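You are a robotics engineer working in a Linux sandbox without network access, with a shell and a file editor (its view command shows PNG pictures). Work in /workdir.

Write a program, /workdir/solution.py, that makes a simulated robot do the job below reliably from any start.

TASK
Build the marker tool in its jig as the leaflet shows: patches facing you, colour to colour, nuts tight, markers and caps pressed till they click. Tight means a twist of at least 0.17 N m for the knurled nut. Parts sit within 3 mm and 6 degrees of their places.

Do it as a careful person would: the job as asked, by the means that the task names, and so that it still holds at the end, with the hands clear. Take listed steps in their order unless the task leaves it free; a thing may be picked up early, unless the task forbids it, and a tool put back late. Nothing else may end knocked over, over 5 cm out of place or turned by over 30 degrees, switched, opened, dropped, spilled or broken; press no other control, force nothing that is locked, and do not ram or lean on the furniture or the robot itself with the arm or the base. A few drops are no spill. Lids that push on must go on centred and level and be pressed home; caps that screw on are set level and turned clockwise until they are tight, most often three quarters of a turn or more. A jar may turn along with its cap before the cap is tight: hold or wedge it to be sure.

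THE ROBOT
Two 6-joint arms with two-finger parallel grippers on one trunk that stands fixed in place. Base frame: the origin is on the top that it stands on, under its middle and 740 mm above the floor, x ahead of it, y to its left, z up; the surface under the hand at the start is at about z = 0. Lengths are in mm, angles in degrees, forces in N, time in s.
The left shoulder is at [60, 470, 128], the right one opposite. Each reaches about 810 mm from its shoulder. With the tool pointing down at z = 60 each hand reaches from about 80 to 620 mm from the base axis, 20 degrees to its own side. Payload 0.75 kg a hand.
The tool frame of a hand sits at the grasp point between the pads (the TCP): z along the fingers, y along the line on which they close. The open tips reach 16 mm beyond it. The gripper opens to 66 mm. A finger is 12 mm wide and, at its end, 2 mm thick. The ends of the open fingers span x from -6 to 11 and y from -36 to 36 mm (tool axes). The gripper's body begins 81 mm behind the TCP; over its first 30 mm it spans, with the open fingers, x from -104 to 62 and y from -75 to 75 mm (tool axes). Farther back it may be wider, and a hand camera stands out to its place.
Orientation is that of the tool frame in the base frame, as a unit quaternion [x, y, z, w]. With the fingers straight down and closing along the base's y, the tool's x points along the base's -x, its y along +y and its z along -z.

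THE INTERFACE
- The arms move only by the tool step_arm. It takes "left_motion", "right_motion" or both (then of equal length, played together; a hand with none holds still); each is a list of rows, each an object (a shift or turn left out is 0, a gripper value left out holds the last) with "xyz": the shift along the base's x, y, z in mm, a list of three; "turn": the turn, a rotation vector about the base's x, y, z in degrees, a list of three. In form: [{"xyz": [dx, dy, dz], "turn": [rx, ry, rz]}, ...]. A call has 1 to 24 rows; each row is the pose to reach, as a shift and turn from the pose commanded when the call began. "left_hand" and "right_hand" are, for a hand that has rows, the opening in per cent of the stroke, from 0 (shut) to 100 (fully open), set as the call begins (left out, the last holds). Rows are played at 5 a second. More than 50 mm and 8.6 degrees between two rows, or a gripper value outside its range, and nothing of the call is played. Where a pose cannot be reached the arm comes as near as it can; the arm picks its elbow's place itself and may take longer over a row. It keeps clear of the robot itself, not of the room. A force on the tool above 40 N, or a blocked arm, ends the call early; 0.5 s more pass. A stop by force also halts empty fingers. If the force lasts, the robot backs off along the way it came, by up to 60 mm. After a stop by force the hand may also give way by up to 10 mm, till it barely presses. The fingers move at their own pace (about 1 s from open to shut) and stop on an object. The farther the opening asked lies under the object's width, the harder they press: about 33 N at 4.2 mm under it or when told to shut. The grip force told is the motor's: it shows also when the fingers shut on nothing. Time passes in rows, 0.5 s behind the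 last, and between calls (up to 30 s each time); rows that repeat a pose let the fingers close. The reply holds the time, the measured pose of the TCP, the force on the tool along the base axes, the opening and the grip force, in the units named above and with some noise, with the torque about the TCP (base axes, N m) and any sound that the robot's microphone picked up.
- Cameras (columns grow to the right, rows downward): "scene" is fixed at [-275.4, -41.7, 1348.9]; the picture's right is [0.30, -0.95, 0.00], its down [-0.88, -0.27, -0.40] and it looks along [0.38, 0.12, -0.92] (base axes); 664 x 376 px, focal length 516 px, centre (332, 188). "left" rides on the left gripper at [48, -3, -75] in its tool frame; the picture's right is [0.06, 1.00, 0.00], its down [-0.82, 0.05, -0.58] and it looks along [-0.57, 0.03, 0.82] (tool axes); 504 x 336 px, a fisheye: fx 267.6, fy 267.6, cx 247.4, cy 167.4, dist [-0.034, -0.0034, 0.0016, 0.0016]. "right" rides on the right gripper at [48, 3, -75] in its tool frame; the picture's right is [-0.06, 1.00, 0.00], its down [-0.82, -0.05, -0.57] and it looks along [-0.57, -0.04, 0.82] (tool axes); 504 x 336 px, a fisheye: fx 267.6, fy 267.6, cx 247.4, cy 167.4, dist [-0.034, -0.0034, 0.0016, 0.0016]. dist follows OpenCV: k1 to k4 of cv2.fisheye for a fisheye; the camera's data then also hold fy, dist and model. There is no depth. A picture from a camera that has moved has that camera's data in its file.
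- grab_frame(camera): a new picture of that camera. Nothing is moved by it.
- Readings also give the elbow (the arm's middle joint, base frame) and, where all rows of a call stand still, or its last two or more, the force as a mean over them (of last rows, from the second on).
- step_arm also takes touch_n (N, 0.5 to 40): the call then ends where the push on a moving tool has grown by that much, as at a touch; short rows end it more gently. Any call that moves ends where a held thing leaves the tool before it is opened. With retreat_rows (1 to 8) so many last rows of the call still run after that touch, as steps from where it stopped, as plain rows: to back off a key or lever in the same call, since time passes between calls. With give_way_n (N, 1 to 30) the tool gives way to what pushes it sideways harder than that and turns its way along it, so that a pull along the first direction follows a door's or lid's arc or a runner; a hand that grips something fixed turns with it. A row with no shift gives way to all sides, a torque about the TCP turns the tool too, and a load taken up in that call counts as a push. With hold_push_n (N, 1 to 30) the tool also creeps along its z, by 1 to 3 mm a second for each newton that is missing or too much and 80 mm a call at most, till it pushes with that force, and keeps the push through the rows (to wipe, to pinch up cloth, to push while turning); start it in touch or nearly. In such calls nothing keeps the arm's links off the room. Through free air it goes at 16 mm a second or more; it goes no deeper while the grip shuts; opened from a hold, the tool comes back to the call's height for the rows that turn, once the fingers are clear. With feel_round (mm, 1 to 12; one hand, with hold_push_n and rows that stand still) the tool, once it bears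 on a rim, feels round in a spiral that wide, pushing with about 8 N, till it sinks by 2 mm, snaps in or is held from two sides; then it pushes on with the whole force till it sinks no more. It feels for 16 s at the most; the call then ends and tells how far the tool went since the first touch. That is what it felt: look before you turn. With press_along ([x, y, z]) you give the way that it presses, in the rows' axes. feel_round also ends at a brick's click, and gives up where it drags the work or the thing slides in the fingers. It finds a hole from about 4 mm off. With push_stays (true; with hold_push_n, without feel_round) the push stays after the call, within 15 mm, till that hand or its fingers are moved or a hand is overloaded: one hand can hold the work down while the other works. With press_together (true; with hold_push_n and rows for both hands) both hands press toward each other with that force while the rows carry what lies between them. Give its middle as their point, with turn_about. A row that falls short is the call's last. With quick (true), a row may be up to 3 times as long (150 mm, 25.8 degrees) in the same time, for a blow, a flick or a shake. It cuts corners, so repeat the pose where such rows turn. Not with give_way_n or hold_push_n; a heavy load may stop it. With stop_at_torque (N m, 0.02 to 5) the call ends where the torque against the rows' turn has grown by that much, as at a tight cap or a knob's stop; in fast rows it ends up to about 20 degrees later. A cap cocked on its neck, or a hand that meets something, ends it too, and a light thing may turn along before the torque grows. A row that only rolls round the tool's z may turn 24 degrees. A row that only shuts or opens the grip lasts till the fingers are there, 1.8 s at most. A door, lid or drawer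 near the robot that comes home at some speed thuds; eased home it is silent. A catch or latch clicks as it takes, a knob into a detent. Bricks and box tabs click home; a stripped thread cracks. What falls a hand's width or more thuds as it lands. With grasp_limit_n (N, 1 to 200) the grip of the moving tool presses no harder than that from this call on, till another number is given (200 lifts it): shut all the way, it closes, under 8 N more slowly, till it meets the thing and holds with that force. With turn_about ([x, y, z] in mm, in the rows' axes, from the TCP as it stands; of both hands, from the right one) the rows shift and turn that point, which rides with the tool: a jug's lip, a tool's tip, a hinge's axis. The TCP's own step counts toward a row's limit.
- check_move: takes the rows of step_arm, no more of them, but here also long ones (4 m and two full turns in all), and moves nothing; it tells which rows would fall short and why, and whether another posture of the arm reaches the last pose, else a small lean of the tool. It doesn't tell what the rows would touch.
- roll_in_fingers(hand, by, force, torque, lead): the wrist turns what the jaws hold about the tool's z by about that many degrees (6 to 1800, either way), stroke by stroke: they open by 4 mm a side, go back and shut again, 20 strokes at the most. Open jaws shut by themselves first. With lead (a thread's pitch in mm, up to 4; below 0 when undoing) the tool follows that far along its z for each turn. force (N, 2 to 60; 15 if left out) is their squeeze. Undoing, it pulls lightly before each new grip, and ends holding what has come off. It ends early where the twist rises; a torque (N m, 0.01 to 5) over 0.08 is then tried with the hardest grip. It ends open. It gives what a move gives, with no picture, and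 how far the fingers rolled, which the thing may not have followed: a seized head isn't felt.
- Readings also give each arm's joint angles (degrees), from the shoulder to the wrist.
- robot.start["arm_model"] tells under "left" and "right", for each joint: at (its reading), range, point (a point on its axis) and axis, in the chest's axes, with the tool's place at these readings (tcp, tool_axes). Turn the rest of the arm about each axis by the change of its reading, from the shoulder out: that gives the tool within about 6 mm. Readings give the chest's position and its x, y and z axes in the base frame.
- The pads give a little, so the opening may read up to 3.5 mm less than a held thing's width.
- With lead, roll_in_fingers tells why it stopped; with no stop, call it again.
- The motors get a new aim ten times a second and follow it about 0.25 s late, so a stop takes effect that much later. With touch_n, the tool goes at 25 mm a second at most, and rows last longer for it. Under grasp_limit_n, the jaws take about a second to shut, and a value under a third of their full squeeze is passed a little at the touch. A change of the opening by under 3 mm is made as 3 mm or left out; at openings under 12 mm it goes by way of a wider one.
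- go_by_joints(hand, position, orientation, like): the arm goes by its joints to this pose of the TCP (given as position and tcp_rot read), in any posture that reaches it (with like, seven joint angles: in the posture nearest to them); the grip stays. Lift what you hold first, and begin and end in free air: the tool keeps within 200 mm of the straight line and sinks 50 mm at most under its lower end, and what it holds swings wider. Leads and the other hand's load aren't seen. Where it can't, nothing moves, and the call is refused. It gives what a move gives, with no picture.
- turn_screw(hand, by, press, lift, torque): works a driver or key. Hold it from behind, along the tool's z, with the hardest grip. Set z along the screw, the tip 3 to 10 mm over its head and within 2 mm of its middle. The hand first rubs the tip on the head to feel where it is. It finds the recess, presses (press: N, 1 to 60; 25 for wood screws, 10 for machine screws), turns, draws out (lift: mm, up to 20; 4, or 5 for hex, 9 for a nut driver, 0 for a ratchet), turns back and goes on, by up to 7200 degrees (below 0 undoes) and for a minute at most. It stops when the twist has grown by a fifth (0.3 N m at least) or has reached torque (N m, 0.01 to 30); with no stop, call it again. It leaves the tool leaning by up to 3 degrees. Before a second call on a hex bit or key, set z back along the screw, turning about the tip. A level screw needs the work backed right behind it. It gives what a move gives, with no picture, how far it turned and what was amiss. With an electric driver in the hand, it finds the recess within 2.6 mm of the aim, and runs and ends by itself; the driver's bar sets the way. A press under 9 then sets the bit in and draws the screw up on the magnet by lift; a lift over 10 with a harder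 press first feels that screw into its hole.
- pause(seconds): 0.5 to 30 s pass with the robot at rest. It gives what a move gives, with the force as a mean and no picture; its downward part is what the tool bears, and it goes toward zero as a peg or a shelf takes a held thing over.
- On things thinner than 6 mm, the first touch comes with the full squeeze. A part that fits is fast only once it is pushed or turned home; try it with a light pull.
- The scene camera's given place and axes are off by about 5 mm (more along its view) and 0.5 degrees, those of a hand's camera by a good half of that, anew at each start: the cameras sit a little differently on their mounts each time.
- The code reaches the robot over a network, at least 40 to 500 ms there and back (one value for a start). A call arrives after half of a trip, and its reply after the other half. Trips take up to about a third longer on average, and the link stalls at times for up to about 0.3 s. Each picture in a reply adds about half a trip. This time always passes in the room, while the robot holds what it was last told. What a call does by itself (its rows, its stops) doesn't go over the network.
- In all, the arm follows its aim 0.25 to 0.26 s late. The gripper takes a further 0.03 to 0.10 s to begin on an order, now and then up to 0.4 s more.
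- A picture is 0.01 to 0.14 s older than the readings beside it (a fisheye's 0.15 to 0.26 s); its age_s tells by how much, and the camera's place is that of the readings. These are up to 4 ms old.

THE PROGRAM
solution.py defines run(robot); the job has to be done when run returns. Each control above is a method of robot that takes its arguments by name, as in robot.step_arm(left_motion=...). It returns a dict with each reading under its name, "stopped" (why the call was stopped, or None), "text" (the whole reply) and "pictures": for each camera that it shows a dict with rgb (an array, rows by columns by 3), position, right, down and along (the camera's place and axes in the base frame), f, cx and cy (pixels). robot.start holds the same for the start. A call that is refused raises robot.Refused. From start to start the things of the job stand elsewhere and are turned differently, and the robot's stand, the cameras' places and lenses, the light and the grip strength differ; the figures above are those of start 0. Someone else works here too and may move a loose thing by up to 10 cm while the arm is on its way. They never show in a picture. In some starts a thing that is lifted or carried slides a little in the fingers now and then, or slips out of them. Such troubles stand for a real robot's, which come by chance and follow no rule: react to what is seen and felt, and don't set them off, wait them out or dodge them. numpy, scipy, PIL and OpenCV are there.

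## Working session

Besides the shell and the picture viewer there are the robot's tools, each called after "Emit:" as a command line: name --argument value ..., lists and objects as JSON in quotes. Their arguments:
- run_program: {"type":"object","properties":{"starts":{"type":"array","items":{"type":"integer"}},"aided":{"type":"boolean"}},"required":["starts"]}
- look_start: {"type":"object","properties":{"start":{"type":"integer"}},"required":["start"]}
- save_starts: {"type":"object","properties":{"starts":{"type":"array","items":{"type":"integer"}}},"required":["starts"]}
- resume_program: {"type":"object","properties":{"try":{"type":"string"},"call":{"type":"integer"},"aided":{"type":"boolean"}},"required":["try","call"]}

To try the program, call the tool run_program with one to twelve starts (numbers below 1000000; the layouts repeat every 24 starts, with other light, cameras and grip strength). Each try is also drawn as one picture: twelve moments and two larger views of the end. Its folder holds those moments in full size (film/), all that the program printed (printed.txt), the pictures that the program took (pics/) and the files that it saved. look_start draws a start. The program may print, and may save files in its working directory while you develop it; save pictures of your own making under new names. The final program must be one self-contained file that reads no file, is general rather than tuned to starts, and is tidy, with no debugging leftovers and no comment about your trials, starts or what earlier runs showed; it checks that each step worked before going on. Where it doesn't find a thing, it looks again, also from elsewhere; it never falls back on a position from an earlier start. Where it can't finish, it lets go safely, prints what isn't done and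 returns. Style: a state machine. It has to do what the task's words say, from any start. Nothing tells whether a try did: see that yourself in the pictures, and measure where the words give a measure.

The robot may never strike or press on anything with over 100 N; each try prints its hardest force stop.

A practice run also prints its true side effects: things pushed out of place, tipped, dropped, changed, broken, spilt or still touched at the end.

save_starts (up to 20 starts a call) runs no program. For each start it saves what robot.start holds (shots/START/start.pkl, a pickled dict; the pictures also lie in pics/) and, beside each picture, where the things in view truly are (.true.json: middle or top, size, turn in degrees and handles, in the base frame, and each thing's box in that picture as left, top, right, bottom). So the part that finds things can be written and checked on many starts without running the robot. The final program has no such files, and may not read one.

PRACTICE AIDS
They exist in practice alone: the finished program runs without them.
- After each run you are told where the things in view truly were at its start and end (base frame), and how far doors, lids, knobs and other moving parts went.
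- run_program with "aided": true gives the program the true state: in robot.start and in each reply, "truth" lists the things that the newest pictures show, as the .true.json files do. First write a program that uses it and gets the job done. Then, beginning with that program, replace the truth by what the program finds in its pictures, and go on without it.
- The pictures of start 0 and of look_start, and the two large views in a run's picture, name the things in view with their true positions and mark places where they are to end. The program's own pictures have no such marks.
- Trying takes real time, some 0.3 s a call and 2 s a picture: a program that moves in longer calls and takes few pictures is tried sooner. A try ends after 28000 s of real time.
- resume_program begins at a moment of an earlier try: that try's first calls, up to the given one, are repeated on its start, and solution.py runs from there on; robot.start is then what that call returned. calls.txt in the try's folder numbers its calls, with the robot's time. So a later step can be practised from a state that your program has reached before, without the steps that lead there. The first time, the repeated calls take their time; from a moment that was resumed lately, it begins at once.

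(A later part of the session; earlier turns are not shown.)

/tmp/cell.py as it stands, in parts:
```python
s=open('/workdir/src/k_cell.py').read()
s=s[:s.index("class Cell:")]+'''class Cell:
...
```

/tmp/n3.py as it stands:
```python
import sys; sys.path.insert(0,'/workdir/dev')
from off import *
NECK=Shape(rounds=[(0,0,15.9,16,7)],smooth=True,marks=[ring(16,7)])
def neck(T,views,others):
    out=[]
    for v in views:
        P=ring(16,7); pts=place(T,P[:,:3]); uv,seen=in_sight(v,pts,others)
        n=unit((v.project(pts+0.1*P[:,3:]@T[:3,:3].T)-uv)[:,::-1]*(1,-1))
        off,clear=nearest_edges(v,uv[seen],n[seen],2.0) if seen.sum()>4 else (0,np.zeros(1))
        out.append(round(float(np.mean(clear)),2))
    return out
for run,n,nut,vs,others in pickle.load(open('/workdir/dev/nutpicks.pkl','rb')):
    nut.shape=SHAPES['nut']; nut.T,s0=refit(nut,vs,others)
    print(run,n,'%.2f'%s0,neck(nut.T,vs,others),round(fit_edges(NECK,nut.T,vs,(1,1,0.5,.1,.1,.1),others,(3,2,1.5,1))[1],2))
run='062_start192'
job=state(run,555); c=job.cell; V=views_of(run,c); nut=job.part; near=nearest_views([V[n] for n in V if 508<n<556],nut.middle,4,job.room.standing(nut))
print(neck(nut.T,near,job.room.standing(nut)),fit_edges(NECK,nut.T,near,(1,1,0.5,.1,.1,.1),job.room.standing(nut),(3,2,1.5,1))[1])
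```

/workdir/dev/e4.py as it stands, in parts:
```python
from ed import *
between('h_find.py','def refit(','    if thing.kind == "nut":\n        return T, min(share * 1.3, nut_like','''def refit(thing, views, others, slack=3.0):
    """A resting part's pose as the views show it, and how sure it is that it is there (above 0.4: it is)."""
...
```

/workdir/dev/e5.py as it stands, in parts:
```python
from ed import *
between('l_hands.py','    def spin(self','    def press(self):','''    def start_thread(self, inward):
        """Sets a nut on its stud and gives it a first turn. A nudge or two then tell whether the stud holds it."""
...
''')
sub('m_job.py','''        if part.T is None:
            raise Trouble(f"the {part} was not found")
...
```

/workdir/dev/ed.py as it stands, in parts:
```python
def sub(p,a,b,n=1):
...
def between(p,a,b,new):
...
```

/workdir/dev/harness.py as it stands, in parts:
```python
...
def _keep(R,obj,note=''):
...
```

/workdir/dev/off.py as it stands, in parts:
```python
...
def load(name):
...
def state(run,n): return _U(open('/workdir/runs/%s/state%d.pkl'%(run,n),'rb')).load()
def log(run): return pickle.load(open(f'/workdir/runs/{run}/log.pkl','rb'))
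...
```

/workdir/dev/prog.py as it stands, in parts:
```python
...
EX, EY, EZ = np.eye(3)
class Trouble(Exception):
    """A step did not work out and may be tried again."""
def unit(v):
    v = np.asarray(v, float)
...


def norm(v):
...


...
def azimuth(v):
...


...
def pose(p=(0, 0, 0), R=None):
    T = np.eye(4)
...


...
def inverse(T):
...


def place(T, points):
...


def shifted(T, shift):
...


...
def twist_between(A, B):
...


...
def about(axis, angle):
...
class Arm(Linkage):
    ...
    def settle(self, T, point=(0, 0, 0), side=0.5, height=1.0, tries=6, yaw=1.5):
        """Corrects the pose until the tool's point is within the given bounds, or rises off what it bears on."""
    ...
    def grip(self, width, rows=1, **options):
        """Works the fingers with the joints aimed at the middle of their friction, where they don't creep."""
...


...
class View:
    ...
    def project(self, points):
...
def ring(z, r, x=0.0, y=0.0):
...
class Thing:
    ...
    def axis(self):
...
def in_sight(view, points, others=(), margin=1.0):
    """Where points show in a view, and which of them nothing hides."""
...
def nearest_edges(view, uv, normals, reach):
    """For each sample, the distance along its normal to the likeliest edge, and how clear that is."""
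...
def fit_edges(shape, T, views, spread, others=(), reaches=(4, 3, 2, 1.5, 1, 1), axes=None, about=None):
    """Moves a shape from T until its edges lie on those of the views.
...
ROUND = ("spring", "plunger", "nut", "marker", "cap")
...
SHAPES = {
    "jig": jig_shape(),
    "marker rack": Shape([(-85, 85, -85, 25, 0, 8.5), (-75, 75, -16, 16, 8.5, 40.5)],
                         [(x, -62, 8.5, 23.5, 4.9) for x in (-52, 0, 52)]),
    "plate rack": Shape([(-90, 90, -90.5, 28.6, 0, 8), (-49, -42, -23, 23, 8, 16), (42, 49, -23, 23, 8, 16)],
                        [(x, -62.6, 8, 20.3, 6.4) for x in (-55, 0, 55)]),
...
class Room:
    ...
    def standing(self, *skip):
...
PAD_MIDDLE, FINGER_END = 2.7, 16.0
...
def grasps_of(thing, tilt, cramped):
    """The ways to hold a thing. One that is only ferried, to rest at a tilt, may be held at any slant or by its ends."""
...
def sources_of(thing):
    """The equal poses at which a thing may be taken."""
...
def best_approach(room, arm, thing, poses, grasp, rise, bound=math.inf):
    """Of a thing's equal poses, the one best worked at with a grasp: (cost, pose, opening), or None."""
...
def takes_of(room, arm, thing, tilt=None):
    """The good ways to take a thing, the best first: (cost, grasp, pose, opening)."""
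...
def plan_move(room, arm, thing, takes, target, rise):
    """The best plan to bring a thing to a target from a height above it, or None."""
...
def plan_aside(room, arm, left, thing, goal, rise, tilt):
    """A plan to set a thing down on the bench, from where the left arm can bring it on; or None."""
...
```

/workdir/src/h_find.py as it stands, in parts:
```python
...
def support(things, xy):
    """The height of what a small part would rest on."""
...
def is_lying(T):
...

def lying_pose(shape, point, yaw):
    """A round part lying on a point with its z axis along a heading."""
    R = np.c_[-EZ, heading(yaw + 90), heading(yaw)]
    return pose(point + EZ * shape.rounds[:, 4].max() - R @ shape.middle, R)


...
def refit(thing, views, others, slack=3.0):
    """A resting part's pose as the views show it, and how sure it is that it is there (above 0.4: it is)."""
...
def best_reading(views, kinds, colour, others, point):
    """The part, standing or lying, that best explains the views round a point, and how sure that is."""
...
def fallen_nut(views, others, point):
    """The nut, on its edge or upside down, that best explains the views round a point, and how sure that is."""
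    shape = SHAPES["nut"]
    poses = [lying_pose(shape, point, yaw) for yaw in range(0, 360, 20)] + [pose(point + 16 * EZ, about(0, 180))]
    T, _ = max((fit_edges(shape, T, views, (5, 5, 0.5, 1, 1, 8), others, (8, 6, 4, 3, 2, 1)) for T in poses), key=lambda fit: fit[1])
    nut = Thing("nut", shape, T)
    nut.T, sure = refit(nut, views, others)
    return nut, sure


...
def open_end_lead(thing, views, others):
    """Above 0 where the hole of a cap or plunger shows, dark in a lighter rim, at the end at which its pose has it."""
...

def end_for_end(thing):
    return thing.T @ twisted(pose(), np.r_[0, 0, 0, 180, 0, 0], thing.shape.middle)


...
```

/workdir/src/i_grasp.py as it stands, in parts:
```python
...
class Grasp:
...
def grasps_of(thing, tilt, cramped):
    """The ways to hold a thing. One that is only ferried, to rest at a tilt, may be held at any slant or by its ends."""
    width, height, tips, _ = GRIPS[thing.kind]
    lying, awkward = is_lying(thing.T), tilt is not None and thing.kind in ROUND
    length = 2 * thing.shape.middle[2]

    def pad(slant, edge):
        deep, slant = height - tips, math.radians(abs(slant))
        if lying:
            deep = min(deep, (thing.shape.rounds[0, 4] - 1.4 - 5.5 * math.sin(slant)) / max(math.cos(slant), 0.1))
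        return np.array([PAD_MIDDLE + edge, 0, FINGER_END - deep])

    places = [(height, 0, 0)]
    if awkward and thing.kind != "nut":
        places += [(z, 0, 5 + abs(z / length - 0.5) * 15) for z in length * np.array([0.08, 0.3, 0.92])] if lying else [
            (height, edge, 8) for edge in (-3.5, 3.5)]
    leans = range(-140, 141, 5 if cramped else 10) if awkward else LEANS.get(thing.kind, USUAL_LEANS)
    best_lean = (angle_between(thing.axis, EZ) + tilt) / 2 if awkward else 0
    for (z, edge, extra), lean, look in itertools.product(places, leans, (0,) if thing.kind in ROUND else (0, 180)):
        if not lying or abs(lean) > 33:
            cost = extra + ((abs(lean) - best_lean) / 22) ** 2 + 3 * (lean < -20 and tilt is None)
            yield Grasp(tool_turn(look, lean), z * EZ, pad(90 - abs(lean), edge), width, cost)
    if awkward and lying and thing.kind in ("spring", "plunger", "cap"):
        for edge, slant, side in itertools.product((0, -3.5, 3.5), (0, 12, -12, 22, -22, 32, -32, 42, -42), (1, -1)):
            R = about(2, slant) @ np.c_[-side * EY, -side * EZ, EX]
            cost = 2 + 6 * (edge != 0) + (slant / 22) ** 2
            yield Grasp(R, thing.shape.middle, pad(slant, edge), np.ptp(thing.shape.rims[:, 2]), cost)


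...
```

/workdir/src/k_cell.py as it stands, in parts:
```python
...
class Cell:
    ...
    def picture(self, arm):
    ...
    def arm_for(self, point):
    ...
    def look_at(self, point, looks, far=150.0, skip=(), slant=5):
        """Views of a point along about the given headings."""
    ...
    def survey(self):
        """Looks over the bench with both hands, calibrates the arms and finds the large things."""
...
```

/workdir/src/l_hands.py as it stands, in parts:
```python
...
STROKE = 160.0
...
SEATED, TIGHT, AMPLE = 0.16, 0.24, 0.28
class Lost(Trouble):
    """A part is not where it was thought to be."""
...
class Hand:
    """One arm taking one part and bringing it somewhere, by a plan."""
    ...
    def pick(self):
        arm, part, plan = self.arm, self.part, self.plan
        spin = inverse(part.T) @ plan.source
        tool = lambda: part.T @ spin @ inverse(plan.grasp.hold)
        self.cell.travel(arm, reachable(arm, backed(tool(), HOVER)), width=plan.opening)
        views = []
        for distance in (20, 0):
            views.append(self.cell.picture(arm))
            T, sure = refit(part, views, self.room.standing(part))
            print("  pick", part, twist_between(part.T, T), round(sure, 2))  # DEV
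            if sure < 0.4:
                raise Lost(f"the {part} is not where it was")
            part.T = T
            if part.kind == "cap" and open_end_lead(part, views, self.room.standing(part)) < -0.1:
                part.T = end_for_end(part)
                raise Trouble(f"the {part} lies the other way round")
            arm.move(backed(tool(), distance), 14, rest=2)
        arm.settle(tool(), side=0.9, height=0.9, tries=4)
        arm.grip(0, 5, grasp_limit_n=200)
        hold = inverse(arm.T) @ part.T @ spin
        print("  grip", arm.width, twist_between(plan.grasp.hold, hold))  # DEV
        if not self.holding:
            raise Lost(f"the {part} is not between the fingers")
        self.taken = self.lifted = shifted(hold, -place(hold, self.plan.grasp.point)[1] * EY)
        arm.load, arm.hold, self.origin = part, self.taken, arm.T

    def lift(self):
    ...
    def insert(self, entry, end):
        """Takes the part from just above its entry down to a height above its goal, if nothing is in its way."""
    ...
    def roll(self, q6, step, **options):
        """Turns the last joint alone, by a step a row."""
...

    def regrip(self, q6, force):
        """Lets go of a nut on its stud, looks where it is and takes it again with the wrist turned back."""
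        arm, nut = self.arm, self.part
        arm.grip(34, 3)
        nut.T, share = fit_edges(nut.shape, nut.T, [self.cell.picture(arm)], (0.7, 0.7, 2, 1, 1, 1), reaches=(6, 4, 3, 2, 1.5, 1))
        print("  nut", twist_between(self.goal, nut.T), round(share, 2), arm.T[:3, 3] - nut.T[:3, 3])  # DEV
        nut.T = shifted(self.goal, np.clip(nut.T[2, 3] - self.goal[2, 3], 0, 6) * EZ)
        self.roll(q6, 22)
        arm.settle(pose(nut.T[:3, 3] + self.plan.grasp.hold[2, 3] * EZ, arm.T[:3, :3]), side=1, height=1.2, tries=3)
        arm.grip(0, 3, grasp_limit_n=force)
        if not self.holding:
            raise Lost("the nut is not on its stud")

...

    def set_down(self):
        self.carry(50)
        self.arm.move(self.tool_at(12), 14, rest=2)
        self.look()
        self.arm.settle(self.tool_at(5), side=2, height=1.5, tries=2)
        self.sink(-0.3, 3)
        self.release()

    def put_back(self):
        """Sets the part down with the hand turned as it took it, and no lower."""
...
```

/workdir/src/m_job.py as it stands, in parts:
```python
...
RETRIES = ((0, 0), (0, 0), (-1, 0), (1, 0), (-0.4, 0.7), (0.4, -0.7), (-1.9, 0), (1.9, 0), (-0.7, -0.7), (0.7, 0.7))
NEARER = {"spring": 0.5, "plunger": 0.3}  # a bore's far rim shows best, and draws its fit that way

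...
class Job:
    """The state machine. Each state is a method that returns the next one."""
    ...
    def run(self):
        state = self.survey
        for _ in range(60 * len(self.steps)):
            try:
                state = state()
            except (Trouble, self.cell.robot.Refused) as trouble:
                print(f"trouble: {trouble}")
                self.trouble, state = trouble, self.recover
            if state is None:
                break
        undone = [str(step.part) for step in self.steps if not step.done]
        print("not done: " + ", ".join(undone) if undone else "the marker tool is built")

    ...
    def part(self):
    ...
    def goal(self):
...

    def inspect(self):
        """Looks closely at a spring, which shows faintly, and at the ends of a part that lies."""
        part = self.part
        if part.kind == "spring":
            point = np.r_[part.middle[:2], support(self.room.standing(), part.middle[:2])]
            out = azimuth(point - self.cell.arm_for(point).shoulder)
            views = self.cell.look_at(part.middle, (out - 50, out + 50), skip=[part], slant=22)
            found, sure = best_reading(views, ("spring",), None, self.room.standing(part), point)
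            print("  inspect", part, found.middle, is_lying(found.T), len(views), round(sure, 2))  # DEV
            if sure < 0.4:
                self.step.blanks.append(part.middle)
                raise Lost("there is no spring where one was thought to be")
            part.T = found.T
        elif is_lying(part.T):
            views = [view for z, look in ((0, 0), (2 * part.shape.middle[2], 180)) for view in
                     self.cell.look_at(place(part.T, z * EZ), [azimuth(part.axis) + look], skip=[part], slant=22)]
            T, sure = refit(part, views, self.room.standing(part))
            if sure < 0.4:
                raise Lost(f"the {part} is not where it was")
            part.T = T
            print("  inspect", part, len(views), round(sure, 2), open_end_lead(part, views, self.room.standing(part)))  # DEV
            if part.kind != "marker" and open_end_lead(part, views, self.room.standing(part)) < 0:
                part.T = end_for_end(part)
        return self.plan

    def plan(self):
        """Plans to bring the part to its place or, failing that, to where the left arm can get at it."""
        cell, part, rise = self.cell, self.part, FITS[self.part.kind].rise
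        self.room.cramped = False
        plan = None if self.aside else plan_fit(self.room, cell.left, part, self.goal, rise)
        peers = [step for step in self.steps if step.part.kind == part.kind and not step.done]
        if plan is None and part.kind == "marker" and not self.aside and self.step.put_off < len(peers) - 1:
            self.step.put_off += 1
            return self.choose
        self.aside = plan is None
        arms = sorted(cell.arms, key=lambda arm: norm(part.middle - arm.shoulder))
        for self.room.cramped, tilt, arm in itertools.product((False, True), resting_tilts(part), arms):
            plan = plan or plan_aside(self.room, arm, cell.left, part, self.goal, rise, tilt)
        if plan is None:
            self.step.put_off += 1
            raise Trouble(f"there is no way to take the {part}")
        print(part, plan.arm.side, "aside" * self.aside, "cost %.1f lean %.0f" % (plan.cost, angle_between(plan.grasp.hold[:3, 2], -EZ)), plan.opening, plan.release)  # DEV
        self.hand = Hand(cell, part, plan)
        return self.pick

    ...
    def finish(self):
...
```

```bash
cd /workdir && cat > /tmp/t1.py <<'E'
import sys; sys.path.insert(0,'/workdir/dev')
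from off import *
for run in ('062_start212','062_start215','062_start196','061_start206','061_start208'):
    D=log(run); seq=[]
    for i,(n,k,r) in enumerate(D['log']):
        m=k.get('left_motion')
        if n=='step_arm' and m and len(m)==3 and 2<abs(m[-1]['turn'][2])<3.5 and norm(m[-1]['xyz'])<0.3 and 5<r['left_width']<26 or (seq and n=='step_arm' and m and len(m)==3 and r['left_width']<20 and 2<abs(m[-1]['turn'][2])<3.5):
            seq.append((i+1,r['left_width'],r['left_ft_torque'][2]))
        elif seq:
            if len(seq)>1: print(run,seq[0][0],[s[1] for s in seq],[s[2] for s in seq])
            seq=[]
E
timeout 300 python3 /tmp/t1.py
```

```text
062_start212 1265 [21.3, 21.5, 17.7, 17.3, 17.1, 0.0, 0.0, 0.0, 0.0, 0.0, 0.0, 0.0, 0.0, 0.0, 0.0, 0.0, 0.0] [0.08, 0.2, 0.01, 0.12, 0.16, -0.03, -0.01, 0.04, 0.02, 0.03, 0.06, 0.1, 0.05, 0.05, -0.05, 0.01, 0.0]
062_start215 357 [22.9, 22.9, 22.9, 22.7, 22.2, 21.8, 21.3, 21.3, 21.1, 21.1, 21.3] [0.26, 0.25, 0.21, 0.17, -0.04, 0.0, 0.11, 0.09, 0.23, 0.34, 0.29]
062_start215 444 [21.3, 21.1, 21.1, 21.1] [0.16, 0.32, 0.3, 0.37]
062_start196 719 [23.0, 23.0, 22.6, 22.6, 21.8, 21.4, 21.1, 21.4, 21.4, 21.4, 21.4, 21.4] [0.17, 0.18, 0.14, 0.06, -0.09, 0.02, 0.08, 0.15, 0.21, 0.3, 0.28, 0.41]
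062_start196 820 [21.4, 21.4, 21.4, 21.4] [0.05, 0.22, 0.31, 0.39]
061_start206 370 [21.6, 21.6, 21.8] [0.25, 0.31, 0.36]
061_start206 467 [22.9, 23.1, 23.1, 23.1, 22.9] [0.29, 0.24, 0.22, 0.2, 0.15]
061_start208 448 [22.2, 21.8, 21.5, 21.2, 21.2, 21.2, 21.2, 21.2] [-0.02, 0.0, 0.03, 0.09, 0.16, 0.23, 0.3, 0.33]
061_start208 542 [22.2, 21.8, 21.5, 21.2, 21.2, 21.2, 21.2] [0.07, -0.08, 0.01, 0.11, 0.26, 0.33, 0.42]
```

```bash
cd /workdir && cp -r src v/src_062b && cat > /tmp/e1.py <<'E'
import sys; sys.path.insert(0,'/workdir/dev')
from ed import *
between('l_hands.py','    def regrip(self, q6, force):','    def set_down(self):','''    def let_go_nut(self):
        """Opens the fingers round a nut on its stud. Returns how far above its seat it is seen."""
        arm, nut = self.arm, self.part
        arm.grip(34, 3)
        T, share = fit_edges(nut.shape, nut.T, [self.cell.picture(arm)], (0.7, 0.7, 2, 1, 1, 1), reaches=(6, 4, 3, 2, 1.5, 1))
        print("  nut", twist_between(self.goal, T), round(share, 2), arm.T[:3, 3] - T[:3, 3])  # DEV
        nut.T = shifted(self.goal, np.clip(T[2, 3] - self.goal[2, 3], 0, 6) * EZ)
        return nut.T[2, 3] - self.goal[2, 3]

    def regrip_nut(self, q6, along, force):
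        """Turns the wrist back round the nut, and takes it some way along the pads from the wrist's axis."""
        arm, middle = self.arm, self.part.T[:3, 3] + self.plan.grasp.hold[2, 3] * EZ
        arm.settle(pose(middle, arm.T[:3, :3]), side=3, height=3, tries=3)
        self.roll(q6, 22)
        arm.settle(pose(middle, arm.T[:3, :3]) @ pose(-along * EX), side=1, height=1.2, tries=3)
        arm.grip(0, 3, grasp_limit_n=force)
        if not self.holding:
            raise Lost("the nut is not on its stud")

    def screw(self):
        """Spins a nut down its stud, near its seat in short slow strokes, and tightens it."""
        self.arm.load, borne = None, 0.0
        for _ in range(20):
            if borne < SEATED:
                stroke, pace, along = (STROKE, 20, 0) if self.let_go_nut() > 2.8 else (88, 8, 0.8)
                self.regrip_nut(stroke, along, 15)
            if borne > SEATED or self.roll(-stroke, pace, stop_at_torque=0.15)["stopped"]:
                borne = self.tighten()
            if borne > TIGHT:
                return
        raise Trouble("the nut does not get tight")

    def tighten(self):
        """Turns the nut slowly with a firm grip, past a rib of its knurl at most. Returns the twist that it bore."""
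        arm, twists, borne = self.arm, [0.0, 0.0], 0.0
        self.let_go_nut()
        self.regrip_nut(60, PAD_MIDDLE, 200)
        for _ in range(17):
            if self.roll(arm.aim_q[5] - 3, 3)["stopped"] or arm.width < self.plan.grasp.width - 2.9:
                break
            twists.append(arm.torque[2])
            borne = max(borne, np.mean(twists[-3:]))
            if borne > AMPLE or borne > TIGHT and twists[-1] < SEATED:
                break
        print("  tighten", np.array(twists[2:]), round(borne, 2), arm.width)  # DEV
        self.roll(arm.q[5], 3)
        return borne

''')
sub('m_job.py',"NEARER = {\"spring\": 0.5, \"plunger\": 0.3}  # a bore's far rim shows best, and draws its fit that way",
 "NEARER = {\"spring\": 0.5, \"plunger\": 0.3}  # how much nearer to the camera a bore is aimed at than it is seen")
E
python3 /tmp/e1.py; python3 - <<'E'
import math
for q,step in((176,8),(320,20)): print(math.ceil(q/step)+2-1+1)
E
timeout 200 python3 /tmp/n3.py | tail -32
```

```text
24
18
058_start143 282 0.83 [0.27, 0.14] 0.09
058_start143 300 0.79 [0.26, 0.27] 0.15
059_start164 341 0.82 [0.29, 0.21] 0.15
059_start164 431 0.75 [0.18, 0.3] 0.11
059_start164 450 0.69 [0.11, 0.12] 0.04
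059_start167 279 0.84 [0.23, 0.19] 0.1
059_start167 299 0.82 [0.25, 0.29] 0.15
059_start167 398 0.81 [0.49, 0.15] 0.16
060_start148 578 0.79 [0.11, 0.1] 0.05
060_start148 663 0.73 [0.08, 0.11] 0.04
061_start206 288 0.00 [0.12, 0.09] 0.04
061_start206 302 0.75 [0.09, 0.15] 0.04
061_start206 377 0.79 [0.03, 0.08] 0.03
061_start206 396 0.86 [0.34, 0.2] 0.15
061_start208 374 0.82 [0.2, 0.29] 0.1
061_start208 465 0.87 [0.31, 0.34] 0.14
062_start192 346 0.80 [0.15, 0.17] 0.08
062_start192 368 0.83 [0.27, 0.37] 0.17
062_start192 468 0.61 [0.17, 0.15] 0.05
062_start192 488 0.82 [0.27, 0.38] 0.22
062_start192 555 0.73 [0.97, 0.83] 0.36
062_start192 678 0.71 [0.81, 0.94] 0.31
062_start192 785 0.66 [0.93, 0.79] 0.34
062_start192 891 0.63 [0.93, 0.82] 0.23
062_start196 644 0.78 [0.08, 0.09] 0.04
062_start196 740 0.81 [0.11, 0.14] 0.06
062_start212 1166 0.85 [0.08, 0.09] 0.03
062_start212 1185 0.83 [0.11, 0.11] 0.04
062_start215 264 0.84 [0.26, 0.23] 0.13
062_start215 283 0.68 [0.18, 0.24] 0.1
062_start215 372 0.76 [0.44, 0.31] 0.18
[0.79, 0.9, 0.91, 0.77] 0.5302785022374596
```

```bash
cd /workdir && cat > /tmp/e2.py <<'E'
import sys; sys.path.insert(0,'/workdir/dev')
from ed import *
sub('l_hands.py','(88, 8, 0.8)','(84, 8, 0.8)')
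sub('l_hands.py','''            if part.kind == "cap" and open_end_lead(part, views, self.room.standing(part)) < -0.1:
''','''            if is_reversed(part, views, self.room.standing(part)):
''')
sub('h_find.py','''def end_for_end(thing):''','''def shows_neck(T, views, others):
    """Whether the rim of a standing nut's neck shows on its upper end."""
    rim, clear = ring(16 * (T[2, 2] > 0), 7), []
    points = place(T, rim[:, :3])
    for view in views:
        uv, seen = in_sight(view, points, others)
        normals = unit((view.project(points + 0.1 * rim[:, 3:] @ T[:3, :3].T) - uv)[:, ::-1] * (1, -1))
        if seen.sum() > 4:
            clear.append(nearest_edges(view, uv[seen], normals[seen], 2.0)[1].mean())
    return np.mean(clear) > 0.6 if clear else T[2, 2] < 0


def is_reversed(thing, views, others):
    """Whether close views show a cap or a standing nut the other way round than its pose has it."""
    if thing.kind == "nut" and not is_lying(thing.T):
        return shows_neck(thing.T, views, others) != (thing.axis[2] < 0)
    return thing.kind == "cap" and open_end_lead(thing, views, others) < -0.1


def end_for_end(thing):''')
E
python3 /tmp/e2.py; cat > /tmp/n4.py <<'E'
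import sys; sys.path.insert(0,'/workdir/dev')
from off import *
for run,n,nut,vs,others in pickle.load(open('/workdir/dev/nutpicks.pkl','rb')):
    nut.shape=SHAPES['nut']; nut.T,s0=refit(nut,vs,others); a=[is_reversed(nut,v,others) for v in (vs[:1],vs)]
    nut.T=end_for_end(nut); nut.T,s1=refit(nut,vs,others); b=[is_reversed(nut,v,others) for v in (vs[:1],vs)]
    print(run,n,'%.2f %.2f'%(s0,s1),a,b)
run='062_start192'
job=state(run,555); c=job.cell; nut=job.part; print(nut.T)
nut.T=end_for_end(nut)
for k in range(3):
    t=time.time(); job.aside=False
    try: job.plan()
    except Trouble as e: print(e); break
    p=job.hand.plan; print('src tool',(p.source@inverse(p.grasp.hold))[:3],'target',p.target[:3],(p.target@inverse(p.grasp.hold))[:3],time.time()-t,job.room.cramped)
    nut.T=p.target
E
timeout 400 python3 /tmp/n4.py
```

```text
054_start125 282 0.69 0.44 [np.False_, np.False_] [np.True_, np.True_]
054_start125 369 0.71 0.60 [np.False_, np.False_] [np.True_, np.True_]
054_start125 387 0.82 0.49 [np.False_, np.False_] [np.True_, np.True_]
054_start137 343 0.78 0.48 [np.False_, np.False_] [np.False_, np.False_]
054_start137 427 0.73 0.42 [np.False_, np.False_] [np.True_, np.True_]
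055_start116 286 0.87 0.50 [np.False_, np.False_] [np.True_, np.True_]
055_start116 374 0.82 0.70 [np.False_, np.False_] [np.True_, np.True_]
055_start116 392 0.79 0.40 [np.False_, np.False_] [np.True_, np.True_]
058_start140 481 0.79 0.69 [np.False_, np.False_] [np.True_, np.True_]
058_start140 500 0.00 0.00 [np.False_, np.False_] [np.True_, np.True_]
058_start140 516 0.68 0.33 [np.False_, np.False_] [np.True_, np.True_]
058_start140 535 0.83 0.39 [np.False_, np.False_] [np.True_, np.True_]
058_start143 282 0.83 0.46 [np.False_, np.False_] [np.True_, np.True_]
058_start143 300 0.79 0.57 [np.False_, np.False_] [np.False_, np.False_]
059_start164 341 0.82 0.46 [np.False_, np.False_] [np.True_, np.True_]
059_start164 431 0.75 0.69 [np.False_, np.False_] [np.True_, np.True_]
059_start164 450 0.69 0.39 [np.False_, np.False_] [np.True_, np.True_]
059_start167 279 0.84 0.43 [np.False_, np.False_] [np.True_, np.True_]
059_start167 299 0.82 0.53 [np.False_, np.False_] [np.False_, np.False_]
059_start167 398 0.81 0.45 [np.False_, np.False_] [np.True_, np.True_]
060_start148 578 0.79 0.44 [np.False_, np.False_] [np.True_, np.True_]
060_start148 663 0.73 0.40 [np.False_, np.False_] [np.True_, np.True_]
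061_start206 288 0.00 0.00 [np.False_, np.False_] [np.True_, np.True_]
061_start206 302 0.75 0.41 [np.False_, np.False_] [np.False_, np.False_]
061_start206 377 0.79 0.45 [np.False_, np.False_] [np.False_, np.False_]
061_start206 396 0.86 0.44 [np.False_, np.False_] [np.True_, np.True_]
061_start208 374 0.82 0.55 [np.False_, np.False_] [np.False_, np.False_]
061_start208 465 0.87 0.50 [np.False_, np.False_] [np.True_, np.True_]
062_start192 346 0.80 0.39 [np.False_, np.False_] [np.False_, np.False_]
062_start192 368 0.83 0.54 [np.False_, np.False_] [np.False_, np.False_]
062_start192 468 0.61 0.28 [np.False_, np.False_] [np.True_, np.True_]
062_start192 488 0.82 0.56 [np.False_, np.False_] [np.False_, np.False_]
062_start192 555 0.73 0.68 [np.True_, np.True_] [np.False_, np.False_]
062_start192 678 0.71 0.65 [np.True_, np.True_] [np.False_, np.False_]
062_start192 785 0.66 0.72 [np.True_, np.True_] [np.False_, np.False_]
062_start192 891 0.63 0.59 [np.True_, np.True_] [np.False_, np.False_]
062_start196 644 0.78 0.43 [np.False_, np.False_] [np.True_, np.True_]
062_start196 740 0.81 0.45 [np.False_, np.False_] [np.True_, np.True_]
062_start212 1166 0.85 0.57 [np.False_, np.False_] [np.True_, np.True_]
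062_start212 1185 0.83 0.52 [np.False_, np.False_] [np.False_, np.True_]
062_start215 264 0.84 0.49 [np.False_, np.False_] [np.True_, np.True_]
062_start215 283 0.68 0.42 [np.False_, np.False_] [np.False_, np.False_]
062_start215 372 0.76 0.45 [np.False_, np.False_] [np.True_, np.True_]
[[  1.     0.    -0.   323.78]
 [ -0.     1.    -0.   300.68]
 [  0.     0.     1.    -0.65]
 [  0.     0.     0.     1.  ]]
there is no way to take the nut
```

```bash
cd /workdir && cat > /tmp/e3.py <<'E'
import sys; sys.path.insert(0,'/workdir/dev')
from ed import *
between('h_find.py','def shows_neck(T, views, others):','def end_for_end(thing):','''def shows_neck(nut, views, others):
    """Whether the rim of a standing nut's neck shows on its upper end."""
    T, _ = refit(Thing("nut", nut.shape, pose(nut.middle - nut.shape.middle)), views, others)
    points, along, clear = place(T, ring(16, 7)[:, :3]), ring(16, 7)[:, 3:] @ T[:3, :3].T, []
    for view in views:
        uv, seen = in_sight(view, points, others)
        normals = unit((view.project(points + 0.1 * along) - uv)[:, ::-1] * (1, -1))
        if seen.sum() > 4:
            clear.append(nearest_edges(view, uv[seen], normals[seen], 2.0)[1].mean())
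    return np.mean(clear) > 0.6 if clear else is_upended(nut.T)


def is_reversed(thing, views, others):
    """Whether close views show a cap or a standing nut the other way round than its pose has it."""
    if thing.kind == "nut" and not is_lying(thing.T):
        return shows_neck(thing, views, others) != is_upended(thing.T)
    return thing.kind == "cap" and open_end_lead(thing, views, others) < -0.1


''')
sub('h_find.py','''def lying_pose(shape, point, yaw):''','''def is_upended(T):
    return T[2, 2] <= -0.7


def lying_pose(shape, point, yaw):''')
sub('h_find.py','''    """The nut, on its edge or upside down, that best explains the views round a point, and how sure that is."""
    shape = SHAPES["nut"]
    poses = [lying_pose(shape, point, yaw) for yaw in range(0, 360, 20)] + [pose(point + 16 * EZ, about(0, 180))]
''','''    """The nut, on its edge or on either end, that best explains the views round a point, and how sure that is."""
    shape = SHAPES["nut"]
    poses = [lying_pose(shape, point, yaw) for yaw in range(0, 360, 20)] + [pose(point), pose(point + 16 * EZ, about(0, 180))]
''')
sub('i_grasp.py','''    lying, awkward = is_lying(thing.T), tilt is not None and thing.kind in ROUND
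''','''    lying, upended, awkward = is_lying(thing.T), is_upended(thing.T), tilt is not None and thing.kind in ROUND
''')
sub('i_grasp.py','''        if lying:
            deep = min(deep, (thing.shape.rounds[0, 4] - 1.4 - 5.5 * math.sin(slant)) / max(math.cos(slant), 0.1))
''','''        if lying or upended:
            over_bench = thing.shape.rounds[0, 4] if lying else length / 2
            deep = min(deep, (over_bench - 1.4 - 5.5 * math.sin(slant)) / max(math.cos(slant), 0.1))
''')
sub('i_grasp.py','''    places = [(height, 0, 0)]
''','''    places = [(length / 2 if upended else height, 0, 0)]
''')
sub('i_grasp.py','pad(90 - abs(lean), edge)','pad(90 * (1 + upended) - abs(lean), edge)')
between('m_job.py','    def inspect(self):','    def plan(self):','''    def inspect(self):
        """Looks closely at a spring, which shows faintly, and at the ends of a part that lies."""
        cell, part, others = self.cell, self.part, self.room.standing(self.part)
        point = np.r_[part.middle[:2], support(others, part.middle[:2])]
        if part.kind == "spring":
            out = azimuth(point - cell.arm_for(point).shoulder)
            views = cell.look_at(part.middle, (out - 50, out + 50), skip=[part], slant=22)
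        elif is_lying(part.T):
            views = [view for z, look in ((0, 0), (2 * part.shape.middle[2], 180)) for view in
                     cell.look_at(place(part.T, z * EZ), [azimuth(part.axis) + look], skip=[part], slant=22)]
        else:
            return self.plan
        if part.kind in ("spring", "nut"):
            found, sure = best_reading(views, (part.kind,), None, others, point)
            T = found.T
        else:
            T, sure = refit(part, views, others)
        print("  inspect", part, place(T, part.shape.middle), T[:3, 2], len(views), round(sure, 2))  # DEV
        if sure < 0.4:
            self.step.blanks += [part.middle] * (part.kind == "spring")
            raise Lost(f"the {part} is not where it was thought to be")
        part.T = T
        if part.kind in ("plunger", "cap") and open_end_lead(part, views, others) < 0:
            part.T = end_for_end(part)
        return self.plan

''')
E
python3 /tmp/e3.py; sed -i 's/print(run,n,.%.2f %.2f.%(s0,s1),a,b)/print(run,n,"%.2f %.2f"%(s0,s1),[int(x) for x in a+b])/' /tmp/n4.py; timeout 400 python3 /tmp/n4.py | grep -v "\[0, 0, 1, 1\]"
```

```text
062_start192 555 0.73 0.68 [1, 1, 0, 0]
062_start192 678 0.71 0.65 [1, 1, 0, 0]
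062_start192 785 0.66 0.72 [1, 1, 0, 0]
062_start192 891 0.63 0.59 [1, 1, 0, 0]
[[  1.     0.    -0.   323.78]
 [ -0.     1.    -0.   300.68]
 [  0.     0.     1.    -0.65]
 [  0.     0.     0.     1.  ]]
nut left aside cost 11.2 lean 140 35.2 43.2
src tool [[ -0.2    0.97  -0.17 326.31]
 [  0.74   0.26   0.62 291.24]
 [  0.64   0.    -0.77  14.81]] target [[  0.    1.   -0.  360. ]
 [ -0.   -0.   -1.  228. ]
 [ -1.    0.    0.   11.8]] [[  0.     1.    -0.   360.  ]
 [  0.64  -0.    -0.77 227.46]
 [ -0.77  -0.    -0.64  21.58]] 5.899285078048706 True
nut left aside cost 6.6 lean 40 43.2 43.2
src tool [[ -0.    -1.     0.   360.  ]
 [ -0.64   0.     0.77 210.31]
 [ -0.77   0.    -0.64  20.94]] target [[  0.5    0.87   0.   360.  ]
 [ -0.87   0.5    0.   220.  ]
 [  0.     0.     1.     0.  ]] [[ -0.38   0.87  -0.32 364.57]
 [  0.66   0.5    0.56 212.09]
 [  0.64   0.    -0.77  17.69]] 0.743297815322876 True
nut left  cost 4.0 lean 0 43.2 43.2
src tool [[ -0.71   0.71   0.   361.91]
 [  0.71   0.71   0.   218.09]
 [  0.     0.    -1.    22.  ]] target [[ -0.02   1.     0.   217.09]
 [ -1.    -0.02   0.    97.81]
 [  0.     0.     1.   100.  ]] [[  0.02   1.     0.   217.05]
 [  1.    -0.02   0.    95.11]
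 [  0.     0.    -1.   122.  ]] 0.22582650184631348 True
```

```bash
cd /workdir && cat > dev/x13.py <<'E'
_LIMIT=1500
_G={}
def _STOP(job,where=None): return False
def _drive(job,state,done):
    for _ in range(60):
        if done(state): return True
        try: state=state()
        except (Trouble,job.cell.robot.Refused) as t:
            print('trouble:',t); job.trouble,state=t,job.recover
        if state is None: return False
def _ferry(job,nut,tilt,target=None):
    cell=job.cell; goal=job.goal; plan=None; job.room.cramped=False
    for arm in sorted(cell.arms,key=lambda a:norm(nut.middle-a.shoulder)):
        if target is None: plan=plan or plan_aside(job.room,arm,cell.left,nut,goal,40,tilt)
        else: plan=plan or plan_move(job.room,arm,nut,[t for t in takes_of(job.room,arm,nut,90) if 1],target,50) or plan_move(job.room,arm,nut,[(0,g,*b[1:]) for g in grasps_of(nut,90,False) for b in [best_approach(job.room,arm,nut,sources_of(nut),g,40)] if b],target,50)
    print('ferry',plan and plan.arm.side)
    h=Hand(cell,nut,plan); h.pick(); h.lift(); h.set_down(); print('left at',nut.T[:3])
def run(robot):
    job=Job(robot); robot.cell=job.cell; job.survey()
    for k,step in enumerate([s for s in job.steps if s.part.kind=='nut']):
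        job.step=step; nut=step.part
        try:
            _ferry(job,nut,90)
            if k:
                job.inspect()
                _ferry(job,nut,90,pose(nut.middle*(1,1,0)+20*EZ,about(0,180)))
        except Exception as e: print('set-up failed',repr(e))
        nut.T=pose(nut.middle*(1,1,0)+(15,-10,0)); step.lost=True
        job.choose=lambda: (print('[%d]'%len(robot.log)),_keep(robot,job.cell,'nut'),setattr(job,'aside',False),setattr(job,'hand',None),job.search if step.lost or nut.T is None else job.inspect)[-1]
        ok=_drive(job,job.choose,lambda st: st==job.pick and not job.aside)
        print('RESULT',k,ok,nut.T if nut.T is None else nut.T[:3])
        if ok:
            try:
                job.hand.pick(); job.hand.lift(); job.hand.put_back()
            except Trouble as e:
                print('trouble',e); job.trouble=e; print('RESULT again',_drive(job,job.recover,lambda st: st==job.pick and not job.aside),nut.T[:3])
    job.finish()
E
cat dev/build.py; python3 dev/build.py x13.py
```

```text
import sys,glob
src=''.join(open(f).read() for f in sorted(glob.glob('/workdir/src/*.py')))
extra=''.join(open('/workdir/dev/'+f).read() for f in sys.argv[1:])
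open('/workdir/solution.py','w').write(src+'\n'+extra+open('/workdir/dev/harness.py').read())
compile(open('/workdir/solution.py').read(),'s','exec')
```

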